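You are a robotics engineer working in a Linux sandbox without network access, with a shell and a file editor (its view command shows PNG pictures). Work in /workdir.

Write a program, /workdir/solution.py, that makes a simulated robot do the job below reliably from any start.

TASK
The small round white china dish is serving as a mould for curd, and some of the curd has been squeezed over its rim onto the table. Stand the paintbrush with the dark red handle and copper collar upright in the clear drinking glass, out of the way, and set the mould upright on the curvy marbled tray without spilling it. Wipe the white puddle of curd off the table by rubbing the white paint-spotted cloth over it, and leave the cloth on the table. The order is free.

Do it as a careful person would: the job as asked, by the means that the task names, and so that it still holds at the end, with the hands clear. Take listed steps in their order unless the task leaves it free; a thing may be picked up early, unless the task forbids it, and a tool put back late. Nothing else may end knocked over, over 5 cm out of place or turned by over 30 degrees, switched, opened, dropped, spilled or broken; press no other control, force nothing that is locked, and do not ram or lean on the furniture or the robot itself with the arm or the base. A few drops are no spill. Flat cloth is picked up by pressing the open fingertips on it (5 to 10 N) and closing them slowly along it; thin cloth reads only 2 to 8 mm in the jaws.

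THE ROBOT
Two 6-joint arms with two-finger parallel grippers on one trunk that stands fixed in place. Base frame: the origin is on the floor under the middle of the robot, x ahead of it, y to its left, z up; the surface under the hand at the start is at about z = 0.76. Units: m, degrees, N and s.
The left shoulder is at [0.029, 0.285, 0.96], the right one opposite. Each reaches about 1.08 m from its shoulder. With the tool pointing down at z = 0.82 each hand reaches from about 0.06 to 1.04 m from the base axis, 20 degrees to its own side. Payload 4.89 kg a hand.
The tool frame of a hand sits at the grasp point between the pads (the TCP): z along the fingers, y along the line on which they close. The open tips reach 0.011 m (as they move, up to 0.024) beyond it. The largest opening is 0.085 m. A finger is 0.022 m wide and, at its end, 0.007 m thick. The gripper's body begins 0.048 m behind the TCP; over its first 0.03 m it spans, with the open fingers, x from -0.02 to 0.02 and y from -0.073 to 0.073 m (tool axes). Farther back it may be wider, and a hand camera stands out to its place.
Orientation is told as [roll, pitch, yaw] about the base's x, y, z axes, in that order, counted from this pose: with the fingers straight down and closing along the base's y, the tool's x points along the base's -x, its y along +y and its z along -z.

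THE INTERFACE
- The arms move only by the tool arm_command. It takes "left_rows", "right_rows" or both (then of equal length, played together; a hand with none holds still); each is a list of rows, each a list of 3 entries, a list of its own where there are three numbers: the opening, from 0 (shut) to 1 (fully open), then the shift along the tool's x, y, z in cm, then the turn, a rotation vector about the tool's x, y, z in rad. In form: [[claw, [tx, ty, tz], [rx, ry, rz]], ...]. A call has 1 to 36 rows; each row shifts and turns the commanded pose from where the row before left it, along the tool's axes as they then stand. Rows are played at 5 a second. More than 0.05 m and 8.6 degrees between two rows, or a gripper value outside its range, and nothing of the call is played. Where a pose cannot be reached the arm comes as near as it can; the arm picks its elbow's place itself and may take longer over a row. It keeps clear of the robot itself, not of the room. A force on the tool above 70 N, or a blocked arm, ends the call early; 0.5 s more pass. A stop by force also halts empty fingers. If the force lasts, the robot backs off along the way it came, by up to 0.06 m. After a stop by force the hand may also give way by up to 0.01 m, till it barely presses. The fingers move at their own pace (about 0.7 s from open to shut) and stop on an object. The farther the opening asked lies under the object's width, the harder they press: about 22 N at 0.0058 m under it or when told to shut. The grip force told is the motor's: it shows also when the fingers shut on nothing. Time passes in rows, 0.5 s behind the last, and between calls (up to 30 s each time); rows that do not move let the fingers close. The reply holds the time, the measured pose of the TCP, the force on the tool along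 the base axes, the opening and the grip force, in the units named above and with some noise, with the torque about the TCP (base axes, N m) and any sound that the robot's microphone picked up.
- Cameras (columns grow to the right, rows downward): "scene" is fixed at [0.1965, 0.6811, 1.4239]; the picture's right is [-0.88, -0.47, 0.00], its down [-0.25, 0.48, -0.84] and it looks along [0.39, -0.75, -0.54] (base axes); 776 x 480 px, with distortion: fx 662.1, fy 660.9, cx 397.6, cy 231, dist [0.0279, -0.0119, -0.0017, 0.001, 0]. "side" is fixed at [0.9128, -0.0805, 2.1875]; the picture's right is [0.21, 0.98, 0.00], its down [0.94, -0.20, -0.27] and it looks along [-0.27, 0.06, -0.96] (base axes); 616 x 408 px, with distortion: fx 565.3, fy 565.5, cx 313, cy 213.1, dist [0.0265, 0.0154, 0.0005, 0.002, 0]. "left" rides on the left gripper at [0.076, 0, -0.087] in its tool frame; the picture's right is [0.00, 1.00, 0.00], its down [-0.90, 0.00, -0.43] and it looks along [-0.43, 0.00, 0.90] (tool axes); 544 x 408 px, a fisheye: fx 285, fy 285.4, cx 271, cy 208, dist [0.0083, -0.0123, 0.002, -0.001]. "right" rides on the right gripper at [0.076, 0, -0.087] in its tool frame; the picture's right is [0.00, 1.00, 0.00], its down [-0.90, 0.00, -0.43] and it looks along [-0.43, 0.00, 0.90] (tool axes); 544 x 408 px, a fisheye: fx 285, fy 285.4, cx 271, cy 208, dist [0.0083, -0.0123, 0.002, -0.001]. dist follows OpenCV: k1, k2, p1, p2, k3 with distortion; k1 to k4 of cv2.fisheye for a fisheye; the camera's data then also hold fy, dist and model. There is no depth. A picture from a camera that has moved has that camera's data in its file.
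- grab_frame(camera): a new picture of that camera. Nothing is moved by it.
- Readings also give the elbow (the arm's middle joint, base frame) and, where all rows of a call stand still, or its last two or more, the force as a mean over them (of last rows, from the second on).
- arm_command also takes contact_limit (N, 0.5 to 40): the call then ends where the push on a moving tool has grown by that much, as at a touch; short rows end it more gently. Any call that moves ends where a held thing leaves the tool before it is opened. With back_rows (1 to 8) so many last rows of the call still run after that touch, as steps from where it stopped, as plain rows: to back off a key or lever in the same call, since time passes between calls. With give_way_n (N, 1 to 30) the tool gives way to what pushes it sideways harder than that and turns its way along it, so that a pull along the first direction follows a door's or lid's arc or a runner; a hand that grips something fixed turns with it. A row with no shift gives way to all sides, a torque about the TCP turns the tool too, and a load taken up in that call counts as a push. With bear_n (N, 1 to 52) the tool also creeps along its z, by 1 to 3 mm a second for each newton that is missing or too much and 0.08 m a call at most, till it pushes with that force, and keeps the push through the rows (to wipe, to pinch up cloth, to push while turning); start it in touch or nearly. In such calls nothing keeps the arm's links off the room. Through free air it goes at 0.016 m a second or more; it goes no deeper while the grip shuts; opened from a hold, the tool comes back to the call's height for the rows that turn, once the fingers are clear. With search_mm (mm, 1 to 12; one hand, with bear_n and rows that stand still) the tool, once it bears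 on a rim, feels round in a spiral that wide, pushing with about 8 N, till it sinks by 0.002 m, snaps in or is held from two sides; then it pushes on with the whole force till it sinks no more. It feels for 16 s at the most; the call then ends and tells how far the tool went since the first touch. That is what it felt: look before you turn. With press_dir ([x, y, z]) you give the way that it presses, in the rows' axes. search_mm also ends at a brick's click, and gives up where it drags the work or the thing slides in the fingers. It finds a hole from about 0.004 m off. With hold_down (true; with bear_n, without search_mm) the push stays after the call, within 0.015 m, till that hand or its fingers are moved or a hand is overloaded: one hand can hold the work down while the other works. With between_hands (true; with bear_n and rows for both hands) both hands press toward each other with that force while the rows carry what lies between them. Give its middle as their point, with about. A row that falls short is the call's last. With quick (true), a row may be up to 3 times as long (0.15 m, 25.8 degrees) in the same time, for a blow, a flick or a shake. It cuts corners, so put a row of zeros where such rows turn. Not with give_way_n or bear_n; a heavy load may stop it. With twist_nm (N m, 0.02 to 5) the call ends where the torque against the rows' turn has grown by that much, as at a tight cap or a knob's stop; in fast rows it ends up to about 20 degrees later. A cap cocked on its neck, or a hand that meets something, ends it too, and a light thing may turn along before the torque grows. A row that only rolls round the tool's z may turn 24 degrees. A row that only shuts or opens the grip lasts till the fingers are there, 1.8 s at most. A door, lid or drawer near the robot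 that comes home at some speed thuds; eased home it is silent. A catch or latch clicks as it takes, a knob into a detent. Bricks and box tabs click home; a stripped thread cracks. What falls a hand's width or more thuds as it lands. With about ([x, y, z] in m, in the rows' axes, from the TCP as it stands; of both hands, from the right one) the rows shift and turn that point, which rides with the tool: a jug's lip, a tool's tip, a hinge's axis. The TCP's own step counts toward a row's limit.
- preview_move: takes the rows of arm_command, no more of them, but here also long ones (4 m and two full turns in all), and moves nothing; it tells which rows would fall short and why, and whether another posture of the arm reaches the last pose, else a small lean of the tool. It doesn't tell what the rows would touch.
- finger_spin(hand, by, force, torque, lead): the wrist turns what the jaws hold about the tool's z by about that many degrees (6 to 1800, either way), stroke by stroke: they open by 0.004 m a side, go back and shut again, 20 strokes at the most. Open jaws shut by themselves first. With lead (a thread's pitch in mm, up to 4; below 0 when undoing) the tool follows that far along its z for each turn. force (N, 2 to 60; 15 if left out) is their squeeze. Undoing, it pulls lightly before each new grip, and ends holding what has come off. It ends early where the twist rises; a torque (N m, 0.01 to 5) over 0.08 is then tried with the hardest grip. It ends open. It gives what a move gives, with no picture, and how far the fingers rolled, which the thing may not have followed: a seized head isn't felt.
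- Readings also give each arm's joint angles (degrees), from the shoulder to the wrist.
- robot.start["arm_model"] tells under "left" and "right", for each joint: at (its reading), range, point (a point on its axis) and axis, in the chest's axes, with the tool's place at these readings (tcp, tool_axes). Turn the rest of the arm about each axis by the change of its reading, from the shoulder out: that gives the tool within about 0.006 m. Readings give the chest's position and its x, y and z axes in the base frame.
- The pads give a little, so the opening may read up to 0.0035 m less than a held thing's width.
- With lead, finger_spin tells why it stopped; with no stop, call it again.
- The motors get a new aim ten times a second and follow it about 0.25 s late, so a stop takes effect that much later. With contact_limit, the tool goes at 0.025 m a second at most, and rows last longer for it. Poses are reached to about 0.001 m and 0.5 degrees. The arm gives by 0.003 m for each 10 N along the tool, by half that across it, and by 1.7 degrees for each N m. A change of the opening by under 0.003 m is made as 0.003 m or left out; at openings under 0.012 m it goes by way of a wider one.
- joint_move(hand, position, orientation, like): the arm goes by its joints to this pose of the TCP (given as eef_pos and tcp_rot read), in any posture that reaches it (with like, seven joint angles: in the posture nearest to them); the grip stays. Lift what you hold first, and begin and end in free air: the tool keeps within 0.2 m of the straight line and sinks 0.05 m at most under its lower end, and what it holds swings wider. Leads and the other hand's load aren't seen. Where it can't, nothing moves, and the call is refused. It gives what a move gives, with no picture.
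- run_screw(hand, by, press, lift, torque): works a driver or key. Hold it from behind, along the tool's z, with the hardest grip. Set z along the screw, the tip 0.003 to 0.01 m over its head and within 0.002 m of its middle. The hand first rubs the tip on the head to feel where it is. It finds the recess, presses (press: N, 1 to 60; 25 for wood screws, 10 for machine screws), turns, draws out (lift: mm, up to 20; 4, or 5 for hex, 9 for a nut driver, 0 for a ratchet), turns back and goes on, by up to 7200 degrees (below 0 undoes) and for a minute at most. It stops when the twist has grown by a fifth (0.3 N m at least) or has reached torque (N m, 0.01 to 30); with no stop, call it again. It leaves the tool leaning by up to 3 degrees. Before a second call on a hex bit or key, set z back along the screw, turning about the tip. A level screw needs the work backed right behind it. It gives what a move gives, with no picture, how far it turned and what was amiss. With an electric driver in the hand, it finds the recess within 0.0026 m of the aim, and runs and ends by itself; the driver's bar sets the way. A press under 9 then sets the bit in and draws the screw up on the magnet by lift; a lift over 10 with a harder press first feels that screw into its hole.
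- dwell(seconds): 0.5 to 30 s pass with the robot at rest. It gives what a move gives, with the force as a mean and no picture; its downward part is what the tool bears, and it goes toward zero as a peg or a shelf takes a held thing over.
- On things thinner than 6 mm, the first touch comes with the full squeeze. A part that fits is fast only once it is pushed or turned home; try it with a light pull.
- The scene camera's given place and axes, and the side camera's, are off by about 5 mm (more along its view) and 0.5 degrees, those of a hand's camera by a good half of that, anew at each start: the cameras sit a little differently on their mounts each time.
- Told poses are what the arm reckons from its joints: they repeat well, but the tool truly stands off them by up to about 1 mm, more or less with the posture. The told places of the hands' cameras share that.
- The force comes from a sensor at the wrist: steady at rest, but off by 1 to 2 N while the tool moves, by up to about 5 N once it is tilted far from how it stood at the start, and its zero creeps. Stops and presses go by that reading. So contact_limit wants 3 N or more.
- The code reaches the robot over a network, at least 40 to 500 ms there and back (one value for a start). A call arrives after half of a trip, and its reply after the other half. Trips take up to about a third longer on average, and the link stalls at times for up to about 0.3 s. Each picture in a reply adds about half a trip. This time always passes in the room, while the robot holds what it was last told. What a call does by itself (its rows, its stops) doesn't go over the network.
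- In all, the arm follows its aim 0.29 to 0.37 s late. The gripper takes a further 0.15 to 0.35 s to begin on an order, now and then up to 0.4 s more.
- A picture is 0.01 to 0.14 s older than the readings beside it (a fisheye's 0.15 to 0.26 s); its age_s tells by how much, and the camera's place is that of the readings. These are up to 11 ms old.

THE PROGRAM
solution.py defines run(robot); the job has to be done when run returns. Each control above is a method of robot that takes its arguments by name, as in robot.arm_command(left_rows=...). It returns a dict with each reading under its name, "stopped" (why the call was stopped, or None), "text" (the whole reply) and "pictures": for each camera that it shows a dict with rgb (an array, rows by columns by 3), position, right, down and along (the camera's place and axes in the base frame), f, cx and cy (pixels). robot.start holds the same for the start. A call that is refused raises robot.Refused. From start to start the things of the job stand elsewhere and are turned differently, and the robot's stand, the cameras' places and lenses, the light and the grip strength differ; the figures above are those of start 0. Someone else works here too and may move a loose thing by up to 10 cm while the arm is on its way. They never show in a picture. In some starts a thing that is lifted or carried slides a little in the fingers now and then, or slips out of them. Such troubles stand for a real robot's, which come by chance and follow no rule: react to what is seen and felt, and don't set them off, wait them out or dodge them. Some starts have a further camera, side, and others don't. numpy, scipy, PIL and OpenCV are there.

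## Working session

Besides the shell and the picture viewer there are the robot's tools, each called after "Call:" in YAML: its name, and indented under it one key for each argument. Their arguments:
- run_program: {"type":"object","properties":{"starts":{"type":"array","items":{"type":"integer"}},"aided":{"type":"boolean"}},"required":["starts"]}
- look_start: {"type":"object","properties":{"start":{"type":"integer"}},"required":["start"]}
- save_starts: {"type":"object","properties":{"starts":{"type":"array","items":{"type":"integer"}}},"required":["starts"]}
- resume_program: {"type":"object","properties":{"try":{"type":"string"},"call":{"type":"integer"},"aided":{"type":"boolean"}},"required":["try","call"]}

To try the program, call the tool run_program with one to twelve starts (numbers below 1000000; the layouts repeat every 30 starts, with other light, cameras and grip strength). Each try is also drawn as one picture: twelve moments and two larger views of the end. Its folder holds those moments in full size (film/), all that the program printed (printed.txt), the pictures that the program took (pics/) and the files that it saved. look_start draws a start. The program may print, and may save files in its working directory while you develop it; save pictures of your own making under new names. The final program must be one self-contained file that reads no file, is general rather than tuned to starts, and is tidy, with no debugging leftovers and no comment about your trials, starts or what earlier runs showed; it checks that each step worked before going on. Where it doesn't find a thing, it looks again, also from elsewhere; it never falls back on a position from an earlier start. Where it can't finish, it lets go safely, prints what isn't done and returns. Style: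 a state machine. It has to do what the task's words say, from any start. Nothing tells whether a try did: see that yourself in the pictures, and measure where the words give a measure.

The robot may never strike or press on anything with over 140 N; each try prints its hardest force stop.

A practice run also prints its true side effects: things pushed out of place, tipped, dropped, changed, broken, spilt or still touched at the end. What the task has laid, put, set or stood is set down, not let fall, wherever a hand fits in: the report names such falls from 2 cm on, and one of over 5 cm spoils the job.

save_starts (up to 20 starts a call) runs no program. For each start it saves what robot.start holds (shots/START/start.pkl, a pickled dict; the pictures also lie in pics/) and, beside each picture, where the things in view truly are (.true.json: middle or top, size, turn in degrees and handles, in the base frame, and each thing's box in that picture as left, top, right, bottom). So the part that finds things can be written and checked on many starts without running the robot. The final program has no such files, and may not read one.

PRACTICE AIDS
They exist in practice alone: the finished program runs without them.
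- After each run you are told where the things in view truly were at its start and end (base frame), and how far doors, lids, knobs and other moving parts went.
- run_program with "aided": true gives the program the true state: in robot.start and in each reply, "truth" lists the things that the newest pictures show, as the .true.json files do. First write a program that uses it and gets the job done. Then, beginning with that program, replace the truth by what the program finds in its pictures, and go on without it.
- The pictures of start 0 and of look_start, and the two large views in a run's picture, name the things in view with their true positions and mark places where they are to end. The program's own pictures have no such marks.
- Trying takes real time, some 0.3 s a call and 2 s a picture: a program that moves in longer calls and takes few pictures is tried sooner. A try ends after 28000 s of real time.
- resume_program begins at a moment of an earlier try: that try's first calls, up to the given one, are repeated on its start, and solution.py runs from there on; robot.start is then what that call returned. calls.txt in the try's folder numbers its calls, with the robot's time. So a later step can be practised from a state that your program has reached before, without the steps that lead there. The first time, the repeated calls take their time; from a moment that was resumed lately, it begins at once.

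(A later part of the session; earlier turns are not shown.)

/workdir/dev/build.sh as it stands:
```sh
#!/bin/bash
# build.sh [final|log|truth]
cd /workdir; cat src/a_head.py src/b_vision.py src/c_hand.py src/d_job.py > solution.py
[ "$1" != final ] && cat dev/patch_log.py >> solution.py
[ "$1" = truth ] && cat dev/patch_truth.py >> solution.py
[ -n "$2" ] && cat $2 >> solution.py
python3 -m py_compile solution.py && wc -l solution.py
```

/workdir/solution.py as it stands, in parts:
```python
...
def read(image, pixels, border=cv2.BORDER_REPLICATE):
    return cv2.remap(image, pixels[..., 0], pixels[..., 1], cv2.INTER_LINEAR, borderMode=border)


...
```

Call:
run_program:
  starts: [157,158,159,160]
  aided: true

```text
start 157: the program ran to its end; ended at 241 s after 84 calls; force stops 0; side effects: none; picture: runs/028_start157/film.png
truly, at the start (base frame, m): dark red round brush middle [0.796, 0.112, 0.782], turned -2.0 degrees; water glass middle [0.926, -0.031, 0.806], turned -4.0 degrees; china mixing dish middle [0.559, -0.232, 0.773], turned 168.0 degrees; marbled tray middle [0.851, 0.116, 0.77], turned -90.0 degrees; blotting cloth middle [0.638, -0.087, 0.763], its own corners [[0.546, -0.008, 0.763], [0.559, -0.175, 0.763], [0.725, -0.164, 0.766], [0.713, 0.003, 0.763]], 100% lying open; white table top [0.775, 0.3, 0.76], turned -90.0 degrees; lamp black paint pan middle [0.587, 0.212, 0.766], turned -101.0 degrees; violet paint pan middle [0.625, 0.205, 0.766], turned -101.0 degrees; blue grey paint pan middle [0.594, 0.25, 0.766], turned -101.0 degrees; rose paint pan middle [0.632, 0.243, 0.766], turned -101.0 degrees; burnt sienna paint pan middle [0.601, 0.288, 0.766], turned -101.0 degrees; scarlet paint pan middle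 [0.64, 0.281, 0.766], turned -101.0 degrees; folding palette middle [0.624, 0.303, 0.766], turned -101.0 degrees; sap green paint pan middle [0.608, 0.326, 0.766], turned -101.0 degrees; orange paint pan middle [0.647, 0.319, 0.766], turned -101.0 degrees; palette lid middle [0.713, 0.286, 0.762], turned to 180.0 degrees (shut 0.0, open 180.0)
truly, at the end (base frame, m): dark red round brush middle [0.796, 0.112, 0.782], turned -2.0 degrees; water glass middle [0.926, -0.031, 0.806], turned -4.0 degrees; china mixing dish middle [0.559, -0.232, 0.773], turned 168.0 degrees; marbled tray middle [0.851, 0.116, 0.77], turned -90.0 degrees; blotting cloth middle [0.642, -0.081, 0.774], its own corners [[0.63, -0.018, 0.763], [0.587, -0.125, 0.763], [0.693, -0.135, 0.766], [0.66, -0.023, 0.763]], 40% lying open; white table top [0.775, 0.3, 0.76], turned -90.0 degrees; lamp black paint pan middle [0.587, 0.212, 0.766], turned -101.0 degrees; violet paint pan middle [0.625, 0.205, 0.766], turned -101.0 degrees
truly, parts that move: palette lid turns from 0 (shut) to 180 (open) degrees: 180 at the start, 180 to 180 on the way, 180 at the end; pad cover turns from 0 (shut) to 184 (open) degrees: -0 at the start, -0 to -0 on the way, -0 at the end; brush tuft turns from 0 (shut) to 75 (open) degrees: 0.6 at the start, 0.6 to 0.6 on the way, 0.6 at the end; brush tuft turns from 0 (shut) to 75 (open) degrees: 0 at the start, 0 to 0 on the way, 0 at the end; brush tuft turns from 0 (shut) to 75 (open) degrees: 0 at the start, 0 to 0.6 on the way, 0.6 at the end; clip jaw turns from -4 (shut) to 24 (open) degrees: -1.8 at the start, -1.8 to -1.8 on the way, -1.8 at the end; brush tuft turns from 0 (shut) to 75 (open) degrees: 0 at the start, 0 to 0 on the way, 0 at the end
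scenario ['drop', 'cloth', 6, 0.5]
Setback: the cloth is not in the fingers
The brush stands in the glass, but leans by 90 degrees

start 158: the program ran to its end; ended at 318 s after 102 calls; force stops 0; side effects: none; picture: runs/028_start158/film.png
truly, at the start (base frame, m): dark red round brush middle [0.796, 0.162, 0.782], turned -2.0 degrees; water glass middle [0.882, -0.089, 0.806], turned 121.0 degrees; china mixing dish middle [0.32, -0.336, 0.773], turned 108.0 degrees; marbled tray middle [0.851, 0.166, 0.77], turned -90.0 degrees; blotting cloth middle [0.638, -0.037, 0.763], its own corners [[0.546, 0.042, 0.763], [0.558, -0.125, 0.763], [0.725, -0.114, 0.766], [0.713, 0.052, 0.763]], 100% lying open; white table top [0.775, 0.35, 0.76], turned -90.0 degrees; brush tuft middle [0.882, -0.36, 0.919], turned to 0.0 degrees (shut 0.0, open 75.0); lamp black paint pan middle [0.587, 0.262, 0.766], turned -101.0 degrees; long-haired rigger brush middle [0.876, -0.293, 0.837], turned 95.0 degrees; violet paint pan middle [0.625, 0.255, 0.766], turned -101.0 degrees; fat wash brush middle [0.892, -0.309, 0.84], turned -153.0 degrees; blue grey paint pan middle [0.594, 0.3, 0.766], turned -101.0 degrees; rose paint pan middle [0.632, 0.293, 0.766], turned -101.0 degrees; burnt sienna paint pan middle [0.601, 0.338, 0.766], turned -101.0 degrees; fine detail brush middle [0.9, -0.284, 0.837], turned -41.0 degrees; scarlet paint pan middle [0.64, 0.331, 0.766], turned -101.0 degrees
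truly, at the end (base frame, m): dark red round brush middle [0.796, 0.162, 0.782], turned -2.0 degrees; water glass middle [0.882, -0.089, 0.806], turned 121.0 degrees; china mixing dish middle [0.32, -0.336, 0.773], turned 108.0 degrees; marbled tray middle [0.851, 0.166, 0.77], turned -90.0 degrees; blotting cloth middle [0.645, -0.024, 0.776], its own corners [[0.624, 0.053, 0.763], [0.618, -0.064, 0.763], [0.676, -0.048, 0.765], [0.646, 0.05, 0.763]], 33% lying open; white table top [0.775, 0.35, 0.76], turned -90.0 degrees; lamp black paint pan middle [0.587, 0.262, 0.766], turned -101.0 degrees; violet paint pan middle [0.625, 0.255, 0.766], turned -101.0 degrees
truly, parts that move: brush tuft turns from 0 (shut) to 75 (open) degrees: 0 at the start, 0 to 0 on the way, 0 at the end; palette lid turns from 0 (shut) to 180 (open) degrees: 180 at the start, 180 to 180 on the way, 180 at the end; pad cover turns from 0 (shut) to 184 (open) degrees: -0 at the start, -0 to -0 on the way, -0 at the end; brush tuft turns from 0 (shut) to 75 (open) degrees: 0.6 at the start, 0.6 to 0.6 on the way, 0.6 at the end; brush tuft turns from 0 (shut) to 75 (open) degrees: 0 at the start, 0 to 0 on the way, 0 at the end; clip jaw turns from -4 (shut) to 24 (open) degrees: -1.8 at the start, -1.8 to -1.8 on the way, -1.8 at the end; brush tuft turns from 0 (shut) to 75 (open) degrees: 0 at the start, 0 to 0 on the way, 0 at the end
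scenario ['drop', 'cloth', 1, 0.7]
Setback: the cloth is not in the fingers
The brush stands in the glass, but leans by 90 degrees

start 159: the program ran to its end; ended at 326 s after 103 calls; force stops 0; side effects: none; picture: runs/028_start159/film.png
truly, at the start (base frame, m): dark red round brush middle [0.746, 0.112, 0.782], turned -2.0 degrees; water glass middle [0.681, -0.336, 0.806], turned 80.0 degrees; china mixing dish middle [0.486, -0.369, 0.773], turned -35.0 degrees; marbled tray middle [0.801, 0.116, 0.77], turned -90.0 degrees; blotting cloth middle [0.588, -0.087, 0.763], its own corners [[0.496, -0.008, 0.763], [0.509, -0.175, 0.763], [0.675, -0.164, 0.766], [0.663, 0.003, 0.763]], 100% lying open; white table top [0.725, 0.3, 0.76], turned -90.0 degrees; brush tuft middle [0.833, -0.41, 0.919], turned to 0.0 degrees (shut 0.0, open 75.0); fat wash brush middle [0.842, -0.359, 0.84], turned -153.0 degrees; long-haired rigger brush middle [0.826, -0.343, 0.837], turned 95.0 degrees; fine detail brush middle [0.85, -0.333, 0.837], turned -41.0 degrees; brush pot middle [0.84, -0.345, 0.812], turned -90.0 degrees; lamp black paint pan middle [0.537, 0.212, 0.766], turned -101.0 degrees; violet paint pan middle [0.575, 0.205, 0.766], turned -101.0 degrees; blue grey paint pan middle [0.544, 0.25, 0.766], turned -101.0 degrees; rose paint pan middle [0.582, 0.243, 0.766], turned -101.0 degrees; burnt sienna paint pan middle [0.551, 0.288, 0.766], turned -101.0 degrees
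truly, at the end (base frame, m): dark red round brush middle [0.746, 0.112, 0.782], turned -2.0 degrees; water glass middle [0.681, -0.336, 0.806], turned 80.0 degrees; china mixing dish middle [0.486, -0.369, 0.773], turned -35.0 degrees; marbled tray middle [0.801, 0.116, 0.77], turned -90.0 degrees; blotting cloth middle [0.604, -0.075, 0.776], its own corners [[0.619, 0.006, 0.763], [0.593, -0.137, 0.763], [0.635, -0.131, 0.766], [0.659, -0.035, 0.763]], 40% lying open; white table top [0.725, 0.3, 0.76], turned -90.0 degrees; lamp black paint pan middle [0.537, 0.212, 0.766], turned -101.0 degrees; violet paint pan middle [0.575, 0.205, 0.766], turned -101.0 degrees
truly, parts that move: brush tuft turns from 0 (shut) to 75 (open) degrees: 0 at the start, 0 to 0.6 on the way, 0.6 at the end; palette lid turns from 0 (shut) to 180 (open) degrees: 180 at the start, 180 to 180 on the way, 180 at the end; pad cover turns from 0 (shut) to 184 (open) degrees: -0 at the start, -0 to -0 on the way, -0 at the end; brush tuft turns from 0 (shut) to 75 (open) degrees: 0.6 at the start, 0.6 to 0.6 on the way, 0.6 at the end; brush tuft turns from 0 (shut) to 75 (open) degrees: 0 at the start, 0 to 0 on the way, 0 at the end; clip jaw turns from -4 (shut) to 24 (open) degrees: -1.8 at the start, -1.8 to -1.8 on the way, -1.8 at the end; brush tuft turns from 0 (shut) to 75 (open) degrees: 0 at the start, 0 to 0 on the way, 0 at the end; brush tuft turns from 0 (shut) to 75 (open) degrees: 0 at the start, 0 to 0 on the way, 0 at the end
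scenario ['drop', 'cloth', 2, 0.6]
Setback: the cloth is not in the fingers
The brush stands in the glass, but leans by 90 degrees

start 160: the program ran to its end; ended at 300 s after 102 calls; force stops 0; side effects: none; picture: runs/028_start160/film.png
truly, at the start (base frame, m): dark red round brush middle [0.846, 0.162, 0.782], turned -2.0 degrees; water glass middle [0.867, -0.115, 0.806], turned -93.0 degrees; china mixing dish middle [0.407, -0.338, 0.773], turned -77.0 degrees; marbled tray middle [0.901, 0.166, 0.77], turned -90.0 degrees; blotting cloth middle [0.688, -0.037, 0.763], its own corners [[0.596, 0.042, 0.763], [0.608, -0.125, 0.763], [0.775, -0.114, 0.766], [0.763, 0.052, 0.763]], 100% lying open; white table top [0.825, 0.35, 0.76], turned -90.0 degrees; lamp black paint pan middle [0.637, 0.262, 0.766], turned -101.0 degrees; violet paint pan middle [0.675, 0.255, 0.766], turned -101.0 degrees; blue grey paint pan middle [0.644, 0.3, 0.766], turned -101.0 degrees; rose paint pan middle [0.682, 0.293, 0.766], turned -101.0 degrees; burnt sienna paint pan middle [0.651, 0.338, 0.766], turned -101.0 degrees; scarlet paint pan middle [0.69, 0.331, 0.766], turned -101.0 degrees; folding palette middle [0.674, 0.353, 0.766], turned -101.0 degrees; sap green paint pan middle [0.658, 0.376, 0.766], turned -101.0 degrees; orange paint pan middle [0.697, 0.368, 0.766], turned -101.0 degrees; turquoise paint pan middle [0.666, 0.414, 0.766], turned -101.0 degrees
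truly, at the end (base frame, m): dark red round brush middle [0.846, 0.162, 0.782], turned -2.0 degrees; water glass middle [0.867, -0.115, 0.806], turned -93.0 degrees; china mixing dish middle [0.407, -0.338, 0.773], turned -77.0 degrees; marbled tray middle [0.901, 0.166, 0.77], turned -90.0 degrees; blotting cloth middle [0.7, -0.026, 0.78], its own corners [[0.704, 0.047, 0.763], [0.66, -0.063, 0.763], [0.725, -0.075, 0.764], [0.726, 0.016, 0.765]], 30% lying open; white table top [0.825, 0.35, 0.76], turned -90.0 degrees; lamp black paint pan middle [0.637, 0.262, 0.766], turned -101.0 degrees; violet paint pan middle [0.675, 0.255, 0.766], turned -101.0 degrees
truly, parts that move: palette lid turns from 0 (shut) to 180 (open) degrees: 180 at the start, 180 to 180 on the way, 180 at the end; pad cover turns from 0 (shut) to 184 (open) degrees: -0 at the start, -0 to -0 on the way, -0 at the end; brush tuft turns from 0 (shut) to 75 (open) degrees: 0 at the start, 0 to 0 on the way, 0 at the end
scenario ['drop', 'cloth', 1, 0.7]
Setback: the cloth is not in the fingers
The brush stands in the glass, but leans by 90 degrees
```

```bash
cd /workdir && for n in 157 158 159 160; do grep -E "SEE (cloth|puddle|smears)" runs/028_start$n/trace.txt | sed 's/   SEE //' | tr '\n' ';' | cut -c1-420; echo; done; dev/build.sh final && cp solution.py dev/final_v2.py && awk 'length>120{print FILENAME": "FNR}' solution.py; grep -n -i -E "truth|open\(|pickle|debug|start [0-9]" solution.py; python3 - <<'E'
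import ast,re,collections
s=open('/workdir/solution.py').read(); t=ast.parse(s)
names=[n.name for n in ast.walk(t) if isinstance(n,(ast.FunctionDef,ast.ClassDef))]+[x.id for n in t.body if isinstance(n,ast.Assign) for x in ast.walk(n.targets[0]) if isinstance(x,ast.Name)]
c=collections.Counter(re.findall(r'\w+',s)); print('unused:',[n for n in names if c[n]<2])
E
```

```text
cloth err[7 8] s0.056;puddle 42 [ 0.432 -0.083] s0.000;cloth err[11  8] s0.033;cloth err[ 3 10] s0.039;cloth err[-9 10] s0.040;cloth err[7 2] s0.023;smears [] s0.000;

cloth err[13  3] s0.060;puddle 42 [ 0.432 -0.032] s0.000;cloth err[9 9] s0.036;cloth err[ 6 10] s0.039;cloth err[-1 -6] s0.056;cloth err[3 4] s0.033;cloth err[ -4 -10] s0.042;cloth err[6 8] s0.023;smears [] s0.000;

cloth err[13  8] s0.061;puddle 42 [ 0.382 -0.082] s0.000;cloth err[16 11] s0.019;cloth err[ 2 12] s0.043;cloth err[14  6] s0.045;cloth err[8 5] s0.036;cloth err[  3 -10] s0.048;cloth err[1 9] s0.028;smears [] s0.000;

cloth err[12 11] s0.073;puddle 41 [ 0.482 -0.031] s0.000;cloth err[ 7 10] s0.038;cloth err[ 3 11] s0.041;cloth err[-16   4] s0.032;cloth err[9 5] s0.032;cloth err[-10  -6] s0.042;cloth err[-1 16] s0.026;smears [] s0.000;

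1380 solution.py
unused: []
```

Call:
run_program:
  starts: [203484,493225,28796,429117,805468,552509,640230,377161,859022,146793,981004,264515]

```text
start 203484: the program ran to its end; ended at 378 s after 155 calls; force stops 0; side effects: none; picture: runs/029_start203484/film.png
truly, at the start (base frame, m): dark red round brush middle [0.846, 0.162, 0.782], turned -2.0 degrees; water glass middle [0.959, 0.014, 0.806], turned 167.0 degrees; china mixing dish middle [0.659, -0.181, 0.773], turned -76.0 degrees; marbled tray middle [0.901, 0.166, 0.77], turned -90.0 degrees; blotting cloth middle [0.688, -0.037, 0.763], its own corners [[0.596, 0.042, 0.763], [0.608, -0.125, 0.763], [0.775, -0.114, 0.766], [0.763, 0.052, 0.763]], 100% lying open; white table top [0.825, 0.35, 0.76], turned -90.0 degrees; brush tuft middle [0.932, -0.36, 0.919], turned to 0.0 degrees (shut 0.0, open 75.0); lamp black paint pan middle [0.637, 0.262, 0.766], turned -101.0 degrees; long-haired rigger brush middle [0.926, -0.293, 0.837], turned 95.0 degrees; blue grey paint pan middle [0.644, 0.3, 0.766], turned -101.0 degrees; violet paint pan middle [0.675, 0.255, 0.766], turned -101.0 degrees; fat wash brush middle [0.942, -0.309, 0.84], turned -153.0 degrees; rose paint pan middle [0.682, 0.293, 0.766], turned -101.0 degrees; burnt sienna paint pan middle [0.651, 0.338, 0.766], turned -101.0 degrees; fine detail brush middle [0.95, -0.284, 0.837], turned -41.0 degrees
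truly, at the end (base frame, m): dark red round brush middle [0.945, -0.02, 0.86], turned -100.0 degrees; water glass middle [0.957, 0.012, 0.806], turned 170.0 degrees; china mixing dish middle [0.855, 0.164, 0.778], turned -78.0 degrees; marbled tray middle [0.901, 0.166, 0.77], turned -90.0 degrees; blotting cloth middle [0.683, -0.038, 0.772], its own corners [[0.684, 0.039, 0.763], [0.628, -0.057, 0.763], [0.743, -0.09, 0.764], [0.734, 0.015, 0.763]], 46% lying open; white table top [0.825, 0.35, 0.76], turned -90.0 degrees; brush tuft middle [0.941, -0.033, 0.954], turned to 0.0 degrees (shut 0.0, open 75.0); pink peony candle middle [0.94, 0.158, 0.793], turned -70.0 degrees; black round brush middle [0.855, 0.294, 0.774], turned -57.0 degrees; pad cover middle [0.904, 0.344, 0.768], turned to -0.0 degrees (shut 0.0, open 184.0); begun flower painting middle [0.9, 0.347, 0.769], its own corners [[0.828, 0.425, 0.769], [0.801, 0.309, 0.769], [0.971, 0.269, 0.769], [0.998, 0.385, 0.769]], 100% lying open; green watercolour pad middle [0.904, 0.344, 0.764], turned -100.0 degrees; violet paint pan middle [0.675, 0.255, 0.766], turned -101.0 degrees; palette lid middle [0.763, 0.336, 0.762], turned to 180.0 degrees (shut 0.0, open 180.0); rose paint pan middle [0.682, 0.293, 0.766], turned -101.0 degrees; scarlet paint pan middle [0.69, 0.331, 0.766], turned -101.0 degrees
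truly, parts that move: brush tuft turns from 0 (shut) to 75 (open) degrees: 0 at the start, 0 to 0.6 on the way, 0 at the end; palette lid turns from 0 (shut) to 180 (open) degrees: 180 at the start, 180 to 180 on the way, 180 at the end; pad cover turns from 0 (shut) to 184 (open) degrees: -0 at the start, -0 to -0 on the way, -0 at the end; brush tuft turns from 0 (shut) to 75 (open) degrees: 0.2 at the start, 0.2 to 0.2 on the way, 0.2 at the end; brush tuft turns from 0 (shut) to 75 (open) degrees: 0.6 at the start, 0.6 to 0.6 on the way, 0.6 at the end; brush tuft turns from 0 (shut) to 75 (open) degrees: 0 at the start, 0 to 0 on the way, 0 at the end; brush tuft turns from 0 (shut) to 75 (open) degrees: 0 at the start, 0 to 0 on the way, 0 at the end

start 493225: the program ran to its end; ended at 399 s after 158 calls; force stops 0; side effects: none; picture: runs/029_start493225/film.png
truly, at the start (base frame, m): dark red round brush middle [0.846, 0.162, 0.782], turned -2.0 degrees; water glass middle [0.919, -0.094, 0.806], turned 138.0 degrees; china mixing dish middle [0.601, -0.304, 0.773], turned 165.0 degrees; marbled tray middle [0.901, 0.166, 0.77], turned -90.0 degrees; blotting cloth middle [0.688, -0.037, 0.763], its own corners [[0.596, 0.042, 0.763], [0.608, -0.125, 0.763], [0.775, -0.114, 0.766], [0.763, 0.052, 0.763]], 100% lying open; white table top [0.825, 0.35, 0.76], turned -90.0 degrees; lamp black paint pan middle [0.637, 0.262, 0.766], turned -101.0 degrees; violet paint pan middle [0.675, 0.255, 0.766], turned -101.0 degrees; blue grey paint pan middle [0.644, 0.3, 0.766], turned -101.0 degrees; rose paint pan middle [0.682, 0.293, 0.766], turned -101.0 degrees; burnt sienna paint pan middle [0.651, 0.338, 0.766], turned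 -101.0 degrees; scarlet paint pan middle [0.69, 0.331, 0.766], turned -101.0 degrees; folding palette middle [0.674, 0.353, 0.766], turned -101.0 degrees; sap green paint pan middle [0.658, 0.376, 0.766], turned -101.0 degrees; orange paint pan middle [0.697, 0.368, 0.766], turned -101.0 degrees; turquoise paint pan middle [0.666, 0.414, 0.766], turned -101.0 degrees
truly, at the end (base frame, m): dark red round brush middle [0.93, -0.061, 0.86], turned -107.0 degrees; water glass middle [0.92, -0.093, 0.806], turned 138.0 degrees; china mixing dish middle [0.857, 0.164, 0.778], turned -150.0 degrees; marbled tray middle [0.901, 0.166, 0.77], turned -90.0 degrees; blotting cloth middle [0.71, -0.037, 0.773], its own corners [[0.689, 0.038, 0.763], [0.664, -0.098, 0.764], [0.768, -0.09, 0.765], [0.745, 0.015, 0.763]], 44% lying open; white table top [0.825, 0.35, 0.76], turned -90.0 degrees; brush tuft middle [0.933, -0.049, 0.954], turned to -0.0 degrees (shut 0.0, open 75.0); pink peony candle middle [0.94, 0.158, 0.793], turned -70.0 degrees; black round brush middle [0.855, 0.294, 0.774], turned -57.0 degrees; pad cover middle [0.904, 0.344, 0.768], turned to -0.0 degrees (shut 0.0, open 184.0); begun flower painting middle [0.9, 0.347, 0.769], its own corners [[0.828, 0.425, 0.769], [0.801, 0.309, 0.769], [0.971, 0.269, 0.769], [0.998, 0.385, 0.769]], 100% lying open; green watercolour pad middle [0.904, 0.344, 0.764], turned -100.0 degrees; violet paint pan middle [0.675, 0.255, 0.766], turned -101.0 degrees; palette lid middle [0.763, 0.336, 0.762], turned to 180.0 degrees (shut 0.0, open 180.0); rose paint pan middle [0.682, 0.293, 0.766], turned -101.0 degrees; scarlet paint pan middle [0.69, 0.331, 0.766], turned -101.0 degrees
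truly, parts that move: brush tuft turns from 0 (shut) to 75 (open) degrees: 0 at the start, 0 to 0.6 on the way, -0 at the end; palette lid turns from 0 (shut) to 180 (open) degrees: 180 at the start, 180 to 180 on the way, 180 at the end; pad cover turns from 0 (shut) to 184 (open) degrees: -0 at the start, -0 to -0 on the way, -0 at the end; brush tuft turns from 0 (shut) to 75 (open) degrees: 0.6 at the start, 0.6 to 0.6 on the way, 0.6 at the end; brush tuft turns from 0 (shut) to 75 (open) degrees: 0 at the start, 0 to 0 on the way, 0 at the end; brush tuft turns from 0 (shut) to 75 (open) degrees: -0 at the start, -0 to -0 on the way, -0 at the end

start 28796: the program ran to its end; ended at 447 s after 193 calls; force stops 0; side effects: none; picture: runs/029_start28796/film.png
truly, at the start (base frame, m): dark red round brush middle [0.746, 0.162, 0.782], turned -2.0 degrees; water glass middle [0.96, 0.027, 0.806], turned 160.0 degrees; china mixing dish middle [0.295, -0.32, 0.773], turned -65.0 degrees; marbled tray middle [0.801, 0.166, 0.77], turned -90.0 degrees; blotting cloth middle [0.588, -0.037, 0.763], its own corners [[0.496, 0.042, 0.763], [0.508, -0.125, 0.763], [0.675, -0.114, 0.766], [0.663, 0.052, 0.763]], 100% lying open; white table top [0.725, 0.35, 0.76], turned -90.0 degrees; lamp black paint pan middle [0.537, 0.262, 0.766], turned -101.0 degrees; violet paint pan middle [0.575, 0.255, 0.766], turned -101.0 degrees; blue grey paint pan middle [0.544, 0.3, 0.766], turned -101.0 degrees; rose paint pan middle [0.582, 0.293, 0.766], turned -101.0 degrees; burnt sienna paint pan middle [0.551, 0.338, 0.766], turned -101.0 degrees; scarlet paint pan middle [0.59, 0.331, 0.766], turned -101.0 degrees; folding palette middle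 [0.574, 0.353, 0.766], turned -101.0 degrees; sap green paint pan middle [0.558, 0.376, 0.766], turned -101.0 degrees; orange paint pan middle [0.597, 0.368, 0.766], turned -101.0 degrees; turquoise paint pan middle [0.566, 0.414, 0.766], turned -101.0 degrees
truly, at the end (base frame, m): dark red round brush middle [0.948, -0.008, 0.86], turned -105.0 degrees; water glass middle [0.959, 0.024, 0.806], turned 159.0 degrees; china mixing dish middle [0.756, 0.166, 0.778], turned 12.0 degrees; marbled tray middle [0.801, 0.166, 0.77], turned -90.0 degrees; blotting cloth middle [0.61, -0.024, 0.775], its own corners [[0.591, 0.046, 0.763], [0.557, -0.068, 0.763], [0.667, -0.059, 0.765], [0.606, 0.039, 0.763]], 38% lying open; white table top [0.725, 0.35, 0.76], turned -90.0 degrees; pink peony candle middle [0.84, 0.158, 0.793], turned -70.0 degrees; black round brush middle [0.755, 0.294, 0.774], turned -57.0 degrees; pad cover middle [0.804, 0.344, 0.768], turned to -0.0 degrees (shut 0.0, open 184.0); begun flower painting middle [0.8, 0.347, 0.769], its own corners [[0.728, 0.425, 0.769], [0.701, 0.309, 0.769], [0.871, 0.269, 0.769], [0.898, 0.385, 0.769]], 100% lying open; green watercolour pad middle [0.804, 0.344, 0.764], turned -100.0 degrees; palette lid middle [0.663, 0.336, 0.762], turned to 180.0 degrees (shut 0.0, open 180.0); violet paint pan middle [0.575, 0.255, 0.766], turned -101.0 degrees; rose paint pan middle [0.582, 0.293, 0.766], turned -101.0 degrees; scarlet paint pan middle [0.59, 0.331, 0.766], turned -101.0 degrees; lamp black paint pan middle [0.537, 0.262, 0.766], turned -101.0 degrees
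truly, parts that move: brush tuft turns from 0 (shut) to 75 (open) degrees: 0 at the start, 0 to 0.6 on the way, 0 at the end; water mister trigger turns from 0 (shut) to 20 (open) degrees: -0 at the start, -0 to -0 on the way, -0 at the end; brush tuft turns from 0 (shut) to 75 (open) degrees: 0.6 at the start, 0.6 to 0.6 on the way, 0.6 at the end; brush tuft turns from 0 (shut) to 75 (open) degrees: 0 at the start, 0 to 0 on the way, 0 at the end; pad cover turns from 0 (shut) to 184 (open) degrees: -0 at the start, -0 to -0 on the way, -0 at the end; palette lid turns from 0 (shut) to 180 (open) degrees: 180 at the start, 180 to 180 on the way, 180 at the end; brush tuft turns from 0 (shut) to 75 (open) degrees: 0.2 at the start, 0.2 to 0.2 on the way, 0.2 at the end; brush tuft turns from 0 (shut) to 75 (open) degrees: 0 at the start, 0 to 0 on the way, 0 at the end

start 429117: the program ran to its end; ended at 396 s after 157 calls; force stops 0; side effects: none; picture: runs/029_start429117/film.png
truly, at the start (base frame, m): dark red round brush middle [0.846, 0.212, 0.782], turned -2.0 degrees; water glass middle [0.798, -0.202, 0.806], turned -59.0 degrees; china mixing dish middle [0.39, -0.207, 0.773], turned -87.0 degrees; marbled tray middle [0.901, 0.216, 0.77], turned -90.0 degrees; blotting cloth middle [0.688, 0.013, 0.763], its own corners [[0.596, 0.092, 0.763], [0.608, -0.075, 0.763], [0.775, -0.064, 0.766], [0.763, 0.102, 0.763]], 100% lying open; white table top [0.825, 0.4, 0.76], turned -90.0 degrees; lamp black paint pan middle [0.637, 0.312, 0.766], turned -101.0 degrees; violet paint pan middle [0.675, 0.305, 0.766], turned -101.0 degrees; blue grey paint pan middle [0.644, 0.35, 0.766], turned -101.0 degrees; rose paint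 pan middle [0.682, 0.343, 0.766], turned -101.0 degrees; burnt sienna paint pan middle [0.651, 0.388, 0.766], turned -101.0 degrees; scarlet paint pan middle [0.69, 0.381, 0.766], turned -101.0 degrees; folding palette middle [0.674, 0.403, 0.766], turned -101.0 degrees; sap green paint pan middle [0.659, 0.426, 0.766], turned -101.0 degrees; orange paint pan middle [0.697, 0.418, 0.766], turned -101.0 degrees; palette lid middle [0.763, 0.386, 0.762], turned to 180.0 degrees (shut 0.0, open 180.0)
truly, at the end (base frame, m): dark red round brush middle [0.816, -0.171, 0.86], turned -107.0 degrees; water glass middle [0.798, -0.2, 0.806], turned -61.0 degrees; china mixing dish middle [0.856, 0.218, 0.778], turned -15.0 degrees; marbled tray middle [0.901, 0.216, 0.77], turned -90.0 degrees; blotting cloth middle [0.694, 0.029, 0.772], its own corners [[0.674, 0.102, 0.763], [0.645, -0.012, 0.763], [0.742, -0.036, 0.765], [0.714, 0.088, 0.763]], 45% lying open; white table top [0.825, 0.4, 0.76], turned -90.0 degrees; pink peony candle middle [0.94, 0.208, 0.793], turned -70.0 degrees; black round brush middle [0.855, 0.344, 0.774], turned -57.0 degrees; pad cover middle [0.904, 0.394, 0.768], turned to -0.0 degrees (shut 0.0, open 184.0); begun flower painting middle [0.9, 0.397, 0.769], its own corners [[0.828, 0.475, 0.769], [0.801, 0.359, 0.769], [0.971, 0.319, 0.769], [0.998, 0.435, 0.769]], 100% lying open; green watercolour pad middle [0.904, 0.394, 0.764], turned -100.0 degrees; palette lid middle [0.763, 0.386, 0.762], turned to 180.0 degrees (shut 0.0, open 180.0); violet paint pan middle [0.675, 0.305, 0.766], turned -101.0 degrees; rose paint pan middle [0.682, 0.343, 0.766], turned -101.0 degrees; scarlet paint pan middle [0.69, 0.381, 0.766], turned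 -101.0 degrees; lamp black paint pan middle [0.637, 0.312, 0.766], turned -101.0 degrees
truly, parts that move: palette lid turns from 0 (shut) to 180 (open) degrees: 180 at the start, 180 to 180 on the way, 180 at the end; brush tuft turns from 0 (shut) to 75 (open) degrees: 0.6 at the start, 0 to 0.6 on the way, 0.6 at the end; brush tuft turns from 0 (shut) to 75 (open) degrees: 0.6 at the start, 0.6 to 0.6 on the way, 0.6 at the end; brush tuft turns from 0 (shut) to 75 (open) degrees: 0 at the start, 0 to 0 on the way, 0 at the end; water mister trigger turns from 0 (shut) to 20 (open) degrees: -0 at the start, -0 to -0 on the way, -0 at the end; pad cover turns from 0 (shut) to 184 (open) degrees: -0 at the start, -0 to -0 on the way, -0 at the end; brush tuft turns from 0 (shut) to 75 (open) degrees: 0.2 at the start, 0.2 to 0.2 on the way, 0.2 at the end; brush tuft turns from 0 (shut) to 75 (open) degrees: -0 at the start, -0 to -0 on the way, -0 at the end

start 805468: the program ran to its end; ended at 408 s after 159 calls; force stops 0; side effects: none; picture: runs/029_start805468/film.png
truly, at the start (base frame, m): dark red round brush middle [0.746, 0.162, 0.782], turned -2.0 degrees; water glass middle [0.736, -0.1, 0.806], turned 89.0 degrees; china mixing dish middle [0.391, -0.338, 0.773], turned -154.0 degrees; marbled tray middle [0.801, 0.166, 0.77], turned -90.0 degrees; blotting cloth middle [0.588, -0.037, 0.763], its own corners [[0.496, 0.042, 0.763], [0.508, -0.125, 0.763], [0.675, -0.114, 0.766], [0.663, 0.052, 0.763]], 100% lying open; white table top [0.725, 0.35, 0.76], turned -90.0 degrees; brush tuft middle [0.779, -0.267, 0.915], turned to 0.6 degrees (shut 0.0, open 75.0); violet paint pan middle [0.575, 0.255, 0.766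], turned -101.0 degrees; lamp black paint pan middle [0.537, 0.262, 0.766], turned -101.0 degrees; rose paint pan middle [0.582, 0.293, 0.766], turned -101.0 degrees; blue grey paint pan middle [0.544, 0.3, 0.766], turned -101.0 degrees; scarlet paint pan middle [0.59, 0.331, 0.766], turned -101.0 degrees; burnt sienna paint pan middle [0.551, 0.338, 0.766], turned -101.0 degrees; folding palette middle [0.574, 0.353, 0.766], turned -101.0 degrees; black round brush middle [0.755, 0.294, 0.774], turned -57.0 degrees; palette lid middle [0.663, 0.336, 0.762], turned to 180.0 degrees (shut 0.0, open 180.0)
truly, at the end (base frame, m): dark red round brush middle [0.753, -0.069, 0.86], turned -120.0 degrees; water glass middle [0.736, -0.1, 0.806], turned 88.0 degrees; china mixing dish middle [0.754, 0.166, 0.778], turned -154.0 degrees; marbled tray middle [0.801, 0.166, 0.77], turned -90.0 degrees; blotting cloth middle [0.596, -0.036, 0.771], its own corners [[0.579, 0.028, 0.763], [0.535, -0.08, 0.763], [0.638, -0.109, 0.765], [0.632, 0.028, 0.763]], 48% lying open; white table top [0.725, 0.35, 0.76], turned -90.0 degrees; brush tuft middle [0.759, -0.058, 0.954], turned to -0.0 degrees (shut 0.0, open 75.0); pink peony candle middle [0.84, 0.158, 0.793], turned -70.0 degrees; black round brush middle [0.755, 0.294, 0.774], turned -57.0 degrees; pad cover middle [0.804, 0.344, 0.768], turned to -0.0 degrees (shut 0.0, open 184.0); begun flower painting middle [0.8, 0.347, 0.769], its own corners [[0.728, 0.425, 0.769], [0.701, 0.309, 0.769], [0.871, 0.269, 0.769], [0.898, 0.385, 0.769]], 100% lying open; green watercolour pad middle [0.804, 0.344, 0.764], turned -100.0 degrees; palette lid middle [0.663, 0.336, 0.762], turned to 180.0 degrees (shut 0.0, open 180.0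); violet paint pan middle [0.575, 0.255, 0.766], turned -101.0 degrees; rose paint pan middle [0.582, 0.293, 0.766], turned -101.0 degrees; scarlet paint pan middle [0.59, 0.331, 0.766], turned -101.0 degrees
truly, parts that move: brush tuft turns from 0 (shut) to 75 (open) degrees: 0.6 at the start, 0 to 0.6 on the way, -0 at the end; palette lid turns from 0 (shut) to 180 (open) degrees: 180 at the start, 180 to 180 on the way, 180 at the end; brush tuft turns from 0 (shut) to 75 (open) degrees: 0.6 at the start, 0.6 to 0.6 on the way, 0.6 at the end; brush tuft turns from 0 (shut) to 75 (open) degrees: 0 at the start, 0 to 0 on the way, 0 at the end; pad cover turns from 0 (shut) to 184 (open) degrees: -0 at the start, -0 to -0 on the way, -0 at the end; water mister trigger turns from 0 (shut) to 20 (open) degrees: -0 at the start, -0 to -0 on the way, -0 at the end; brush tuft turns from 0 (shut) to 75 (open) degrees: 0.2 at the start, 0.2 to 0.2 on the way, 0.2 at the end; brush tuft turns from 0 (shut) to 75 (open) degrees: -0 at the start, -0 to -0 on the way, -0 at the end

start 552509: the program ran to its end; ended at 392 s after 157 calls; force stops 0; side effects: none; picture: runs/029_start552509/film.png
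truly, at the start (base frame, m): dark red round brush middle [0.846, 0.162, 0.782], turned -2.0 degrees; water glass middle [0.85, -0.186, 0.806], turned 84.0 degrees; china mixing dish middle [0.403, -0.19, 0.773], turned 112.0 degrees; marbled tray middle [0.901, 0.166, 0.77], turned -90.0 degrees; blotting cloth middle [0.688, -0.037, 0.763], its own corners [[0.596, 0.042, 0.763], [0.609, -0.125, 0.763], [0.775, -0.114, 0.766], [0.763, 0.053, 0.763]], 100% lying open; white table top [0.825, 0.35, 0.76], turned -90.0 degrees; lamp black paint pan middle [0.637, 0.262, 0.766], turned -101.0 degrees; violet paint pan middle [0.675, 0.255, 0.766], turned -101.0 degrees; blue grey paint pan middle [0.644, 0.3, 0.766], turned -101.0 degrees; rose paint pan middle [0.682, 0.293, 0.766], turned -101.0 degrees; burnt sienna paint pan middle [0.651, 0.338, 0.766], turned -101.0 degrees; scarlet paint pan middle [0.69, 0.331, 0.766], turned -101.0 degrees; folding palette middle [0.674, 0.353, 0.766], turned -101.0 degrees; sap green paint pan middle [0.658, 0.376, 0.766], turned -101.0 degrees; orange paint pan middle [0.697, 0.369, 0.766], turned -101.0 degrees; turquoise paint pan middle [0.666, 0.414, 0.766], turned -101.0 degrees
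truly, at the end (base frame, m): dark red round brush middle [0.867, -0.153, 0.86], turned -120.0 degrees; water glass middle [0.852, -0.184, 0.806], turned 86.0 degrees; china mixing dish middle [0.855, 0.168, 0.778], turned -170.0 degrees; marbled tray middle [0.901, 0.166, 0.77], turned -90.0 degrees; blotting cloth middle [0.704, -0.036, 0.772], its own corners [[0.696, 0.034, 0.763], [0.653, -0.083, 0.763], [0.747, -0.104, 0.765], [0.731, 0.024, 0.763]], 45% lying open; white table top [0.825, 0.35, 0.76], turned -90.0 degrees; pink peony candle middle [0.94, 0.158, 0.793], turned -70.0 degrees; black round brush middle [0.855, 0.294, 0.774], turned -57.0 degrees; pad cover middle [0.904, 0.344, 0.768], turned to -0.0 degrees (shut 0.0, open 184.0); brush tuft middle [0.872, -0.14, 0.953], turned to -0.0 degrees (shut 0.0, open 75.0); begun flower painting middle [0.899, 0.347, 0.769], its own corners [[0.828, 0.425, 0.769], [0.801, 0.31, 0.769], [0.971, 0.269, 0.769], [0.998, 0.385, 0.769]], 100% lying open; green watercolour pad middle [0.904, 0.344, 0.764], turned -100.0 degrees; violet paint pan middle [0.675, 0.255, 0.766], turned -101.0 degrees; palette lid middle [0.763, 0.336, 0.762], turned to 180.0 degrees (shut 0.0, open 180.0); rose paint pan middle [0.682, 0.293, 0.766], turned -101.0 degrees; scarlet paint pan middle [0.69, 0.331, 0.766], turned -101.0 degrees
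truly, parts that move: brush tuft turns from 0 (shut) to 75 (open) degrees: 0 at the start, 0 to 0 on the way, -0 at the end; palette lid turns from 0 (shut) to 180 (open) degrees: 180 at the start, 180 to 180 on the way, 180 at the end; pad cover turns from 0 (shut) to 184 (open) degrees: -0 at the start, -0 to -0 on the way, -0 at the end; brush tuft turns from 0 (shut) to 75 (open) degrees: 0 at the start, 0 to 0 on the way, 0 at the end; brush tuft turns from 0 (shut) to 75 (open) degrees: 0 at the start, 0 to 0 on the way, 0 at the end; brush tuft turns from 0 (shut) to 75 (open) degrees: 0 at the start, 0 to 0 on the way, 0 at the end; brush tuft turns from 0 (shut) to 75 (open) degrees: 0.6 at the start, 0.6 to 0.6 on the way, 0.6 at the end; brush tuft turns from 0 (shut) to 75 (open) degrees: 0.2 at the start, 0.2 to 0.2 on the way, 0.2 at the end

start 640230: the program ran to its end; ended at 377 s after 158 calls; force stops 0; side effects: none; picture: runs/029_start640230/film.png
truly, at the start (base frame, m): dark red round brush middle [0.796, 0.212, 0.782], turned -2.0 degrees; water glass middle [0.633, -0.165, 0.806], turned 172.0 degrees; china mixing dish middle [0.59, -0.28, 0.773], turned 65.0 degrees; marbled tray middle [0.851, 0.216, 0.77], turned -90.0 degrees; blotting cloth middle [0.638, 0.013, 0.763], its own corners [[0.546, 0.092, 0.763], [0.558, -0.075, 0.763], [0.725, -0.064, 0.766], [0.713, 0.102, 0.763]], 100% lying open; white table top [0.775, 0.4, 0.76], turned -90.0 degrees; brush tuft middle [0.883, -0.31, 0.919], turned to 0.0 degrees (shut 0.0, open 75.0); lamp black paint pan middle [0.587, 0.312, 0.766], turned -101.0 degrees; long-haired rigger brush middle [0.876, -0.243, 0.837], turned 95.0 degrees; fat wash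 brush middle [0.892, -0.259, 0.84], turned -153.0 degrees; violet paint pan middle [0.625, 0.305, 0.766], turned -101.0 degrees; blue grey paint pan middle [0.594, 0.35, 0.766], turned -101.0 degrees; rose paint pan middle [0.632, 0.343, 0.766], turned -101.0 degrees; fine detail brush middle [0.9, -0.234, 0.837], turned -41.0 degrees; burnt sienna paint pan middle [0.601, 0.388, 0.766], turned -101.0 degrees; scarlet paint pan middle [0.64, 0.381, 0.766], turned -101.0 degrees
truly, at the end (base frame, m): dark red round brush middle [0.654, -0.136, 0.86], turned -119.0 degrees; water glass middle [0.634, -0.164, 0.806], turned 172.0 degrees; china mixing dish middle [0.806, 0.217, 0.778], turned 57.0 degrees; marbled tray middle [0.851, 0.216, 0.77], turned -90.0 degrees; blotting cloth middle [0.652, 0.021, 0.773], its own corners [[0.63, 0.095, 0.763], [0.606, -0.028, 0.763], [0.706, -0.035, 0.765], [0.672, 0.082, 0.763]], 43% lying open; white table top [0.775, 0.4, 0.76], turned -90.0 degrees; pink peony candle middle [0.89, 0.208, 0.793], turned -70.0 degrees; black round brush middle [0.805, 0.344, 0.774], turned -57.0 degrees; pad cover middle [0.854, 0.394, 0.768], turned to -0.0 degrees (shut 0.0, open 184.0); begun flower painting middle [0.85, 0.397, 0.769], its own corners [[0.778, 0.475, 0.769], [0.751, 0.359, 0.769], [0.921, 0.319, 0.769], [0.948, 0.435, 0.769]], 100% lying open; green watercolour pad middle [0.854, 0.394, 0.764], turned -100.0 degrees; palette lid middle [0.713, 0.386, 0.762], turned to 180.0 degrees (shut 0.0, open 180.0); violet paint pan middle [0.625, 0.305, 0.766], turned -101.0 degrees; rose paint pan middle [0.632, 0.343, 0.766], turned -101.0 degrees; scarlet paint pan middle [0.64, 0.381, 0.766], turned -101.0 degrees; lamp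 black paint pan middle [0.587, 0.312, 0.766], turned -101.0 degrees
truly, parts that move: brush tuft turns from 0 (shut) to 75 (open) degrees: 0 at the start, -0.1 to 0 on the way, -0.1 at the end; pad cover turns from 0 (shut) to 184 (open) degrees: -0 at the start, -0 to -0 on the way, -0 at the end; palette lid turns from 0 (shut) to 180 (open) degrees: 180 at the start, 180 to 180 on the way, 180 at the end; water mister trigger turns from 0 (shut) to 20 (open) degrees: -0 at the start, -0 to -0 on the way, -0 at the end; brush tuft turns from 0 (shut) to 75 (open) degrees: 0.6 at the start, 0.6 to 0.6 on the way, 0.6 at the end; brush tuft turns from 0 (shut) to 75 (open) degrees: 0.2 at the start, 0.2 to 0.2 on the way, 0.2 at the end; brush tuft turns from 0 (shut) to 75 (open) degrees: 0 at the start, 0 to 0 on the way, 0 at the end; brush tuft turns from 0 (shut) to 75 (open) degrees: -0.1 at the start, -0.1 to -0.1 on the way, -0.1 at the end

start 377161: the program ran to its end; ended at 423 s after 160 calls; force stops 0; side effects: none; picture: runs/029_start377161/film.png
truly, at the start (base frame, m): dark red round brush middle [0.796, 0.212, 0.782], turned -2.0 degrees; water glass middle [0.835, 0.055, 0.806], turned 111.0 degrees; china mixing dish middle [0.563, -0.237, 0.773], turned -85.0 degrees; marbled tray middle [0.851, 0.216, 0.77], turned -90.0 degrees; blotting cloth middle [0.638, 0.013, 0.763], its own corners [[0.546, 0.092, 0.763], [0.558, -0.075, 0.763], [0.725, -0.064, 0.766], [0.713, 0.102, 0.763]], 100% lying open; white table top [0.775, 0.4, 0.76], turned -90.0 degrees; lamp black paint pan middle [0.587, 0.312, 0.766], turned -101.0 degrees; blue grey paint pan middle [0.594, 0.35, 0.766], turned -101.0 degrees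; violet paint pan middle [0.625, 0.305, 0.766], turned -101.0 degrees; burnt sienna paint pan middle [0.601, 0.388, 0.766], turned -101.0 degrees; rose paint pan middle [0.632, 0.343, 0.766], turned -101.0 degrees; scarlet paint pan middle [0.64, 0.381, 0.766], turned -101.0 degrees; sap green paint pan middle [0.609, 0.426, 0.766], turned -101.0 degrees; folding palette middle [0.624, 0.403, 0.766], turned -101.0 degrees; orange paint pan middle [0.647, 0.418, 0.766], turned -101.0 degrees; brush tuft middle [0.829, -0.217, 0.915], turned to 0.6 degrees (shut 0.0, open 75.0)
truly, at the end (base frame, m): dark red round brush middle [0.843, 0.09, 0.86], turned -108.0 degrees; water glass middle [0.835, 0.057, 0.806], turned 109.0 degrees; china mixing dish middle [0.807, 0.218, 0.778], turned -81.0 degrees; marbled tray middle [0.851, 0.216, 0.77], turned -90.0 degrees; blotting cloth middle [0.637, 0.026, 0.771], its own corners [[0.628, 0.093, 0.763], [0.571, -0.022, 0.764], [0.686, -0.043, 0.765], [0.662, 0.087, 0.763]], 52% lying open; white table top [0.775, 0.4, 0.76], turned -90.0 degrees; brush tuft middle [0.847, 0.104, 0.953], turned to -0.0 degrees (shut 0.0, open 75.0); pink peony candle middle [0.89, 0.208, 0.793], turned -70.0 degrees; black round brush middle [0.805, 0.344, 0.774], turned -57.0 degrees; pad cover middle [0.854, 0.394, 0.768], turned to -0.0 degrees (shut 0.0, open 184.0); begun flower painting middle [0.85, 0.397, 0.769], its own corners [[0.778, 0.475, 0.769], [0.751, 0.359, 0.769], [0.921, 0.319, 0.769], [0.948, 0.435, 0.769]], 100% lying open; green watercolour pad middle [0.854, 0.394, 0.764], turned -100.0 degrees; palette lid middle [0.713, 0.386, 0.762], turned to 180.0 degrees (shut 0.0, open 180.0); violet paint pan middle [0.625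, 0.305, 0.766], turned -101.0 degrees; rose paint pan middle [0.632, 0.343, 0.766], turned -101.0 degrees; scarlet paint pan middle [0.64, 0.381, 0.766], turned -101.0 degrees
truly, parts that move: brush tuft turns from 0 (shut) to 75 (open) degrees: 0.6 at the start, 0 to 0.6 on the way, -0 at the end; brush tuft turns from 0 (shut) to 75 (open) degrees: 0.6 at the start, 0.6 to 0.6 on the way, 0.6 at the end; brush tuft turns from 0 (shut) to 75 (open) degrees: 0 at the start, 0 to 0 on the way, 0 at the end; water mister trigger turns from 0 (shut) to 20 (open) degrees: -0 at the start, -0 to -0 on the way, -0 at the end; pad cover turns from 0 (shut) to 184 (open) degrees: -0 at the start, -0 to -0 on the way, -0 at the end; palette lid turns from 0 (shut) to 180 (open) degrees: 180 at the start, 180 to 180 on the way, 180 at the end; brush tuft turns from 0 (shut) to 75 (open) degrees: -0 at the start, -0 to -0 on the way, -0 at the end; brush tuft turns from 0 (shut) to 75 (open) degrees: 0 at the start, 0 to 0 on the way, 0 at the end

start 859022: the program ran to its end; ended at 367 s after 158 calls; force stops 0; side effects: none; picture: runs/029_start859022/film.png
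truly, at the start (base frame, m): dark red round brush middle [0.796, 0.162, 0.782], turned -2.0 degrees; water glass middle [0.927, -0.046, 0.806], turned 163.0 degrees; china mixing dish middle [0.403, -0.229, 0.773], turned 67.0 degrees; marbled tray middle [0.851, 0.166, 0.77], turned -90.0 degrees; blotting cloth middle [0.638, -0.037, 0.763], its own corners [[0.546, 0.042, 0.763], [0.558, -0.125, 0.763], [0.725, -0.114, 0.766], [0.713, 0.052, 0.763]], 100% lying open; white table top [0.775, 0.35, 0.76], turned -90.0 degrees; brush tuft middle [0.829, -0.267, 0.915], turned to 0.6 degrees (shut 0.0, open 75.0); lamp black paint pan middle [0.587, 0.262, 0.766], turned -101.0 degrees; violet paint pan middle [0.625, 0.255, 0.766], turned -101.0 degrees; blue grey paint pan middle [0.594, 0.3, 0.766], turned -101.0 degrees; rose paint pan middle [0.632, 0.293, 0.766], turned -101.0 degrees; burnt sienna paint pan middle [0.601, 0.338, 0.766], turned -101.0 degrees; brush tuft middle [0.882, -0.36, 0.919], turned to 0.0 degrees (shut 0.0, open 75.0); scarlet paint pan middle [0.64, 0.331, 0.766], turned -101.0 degrees; folding palette middle [0.624, 0.353, 0.766], turned -101.0 degrees; sap green paint pan middle [0.608, 0.376, 0.766], turned -101.0 degrees
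truly, at the end (base frame, m): dark red round brush middle [0.938, -0.012, 0.86], turned -120.0 degrees; water glass middle [0.928, -0.044, 0.806], turned 163.0 degrees; china mixing dish middle [0.805, 0.165, 0.778], turned 107.0 degrees; marbled tray middle [0.851, 0.166, 0.77], turned -90.0 degrees; blotting cloth middle [0.626, -0.031, 0.771], its own corners [[0.63, 0.044, 0.763], [0.556, -0.077, 0.764], [0.671, -0.102, 0.766], [0.683, 0.025, 0.763]], 50% lying open; white table top [0.775, 0.35, 0.76], turned -90.0 degrees; brush tuft middle [0.941, -0.001, 0.954], turned to -0.0 degrees (shut 0.0, open 75.0); pink peony candle middle [0.89, 0.158, 0.793], turned -70.0 degrees; black round brush middle [0.805, 0.294, 0.774], turned -57.0 degrees; pad cover middle [0.854, 0.344, 0.768], turned to -0.0 degrees (shut 0.0, open 184.0); begun flower painting middle [0.85, 0.347, 0.769], its own corners [[0.778, 0.425, 0.769], [0.751, 0.309, 0.769], [0.921, 0.269, 0.769], [0.948, 0.385, 0.769]], 100% lying open; green watercolour pad middle [0.854, 0.344, 0.764], turned -100.0 degrees; palette lid middle [0.713, 0.336, 0.762], turned to 180.0 degrees (shut 0.0, open 180.0); violet paint pan middle [0.625, 0.255, 0.766], turned -101.0 degrees; rose paint pan middle [0.632, 0.293, 0.766], turned -101.0 degrees; scarlet paint pan middle [0.64, 0.331, 0.766], turned -101.0 degrees
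truly, parts that move: brush tuft turns from 0 (shut) to 75 (open) degrees: 0.6 at the start, 0.6 to 0.6 on the way, 0.6 at the end; brush tuft turns from 0 (shut) to 75 (open) degrees: 0 at the start, 0 to 0 on the way, 0 at the end; brush tuft turns from 0 (shut) to 75 (open) degrees: 0.6 at the start, 0 to 0.6 on the way, -0 at the end; palette lid turns from 0 (shut) to 180 (open) degrees: 180 at the start, 180 to 180 on the way, 180 at the end; pad cover turns from 0 (shut) to 184 (open) degrees: -0 at the start, -0 to -0 on the way, -0 at the end; water mister trigger turns from 0 (shut) to 20 (open) degrees: -0 at the start, -0 to -0 on the way, -0 at the end; brush tuft turns from 0 (shut) to 75 (open) degrees: -0 at the start, -0 to -0 on the way, -0 at the end; brush tuft turns from 0 (shut) to 75 (open) degrees: 0 at the start, 0 to 0 on the way, 0 at the end

start 146793: the program ran to its end; ended at 431 s after 157 calls; force stops 0; side effects: none; picture: runs/029_start146793/film.png
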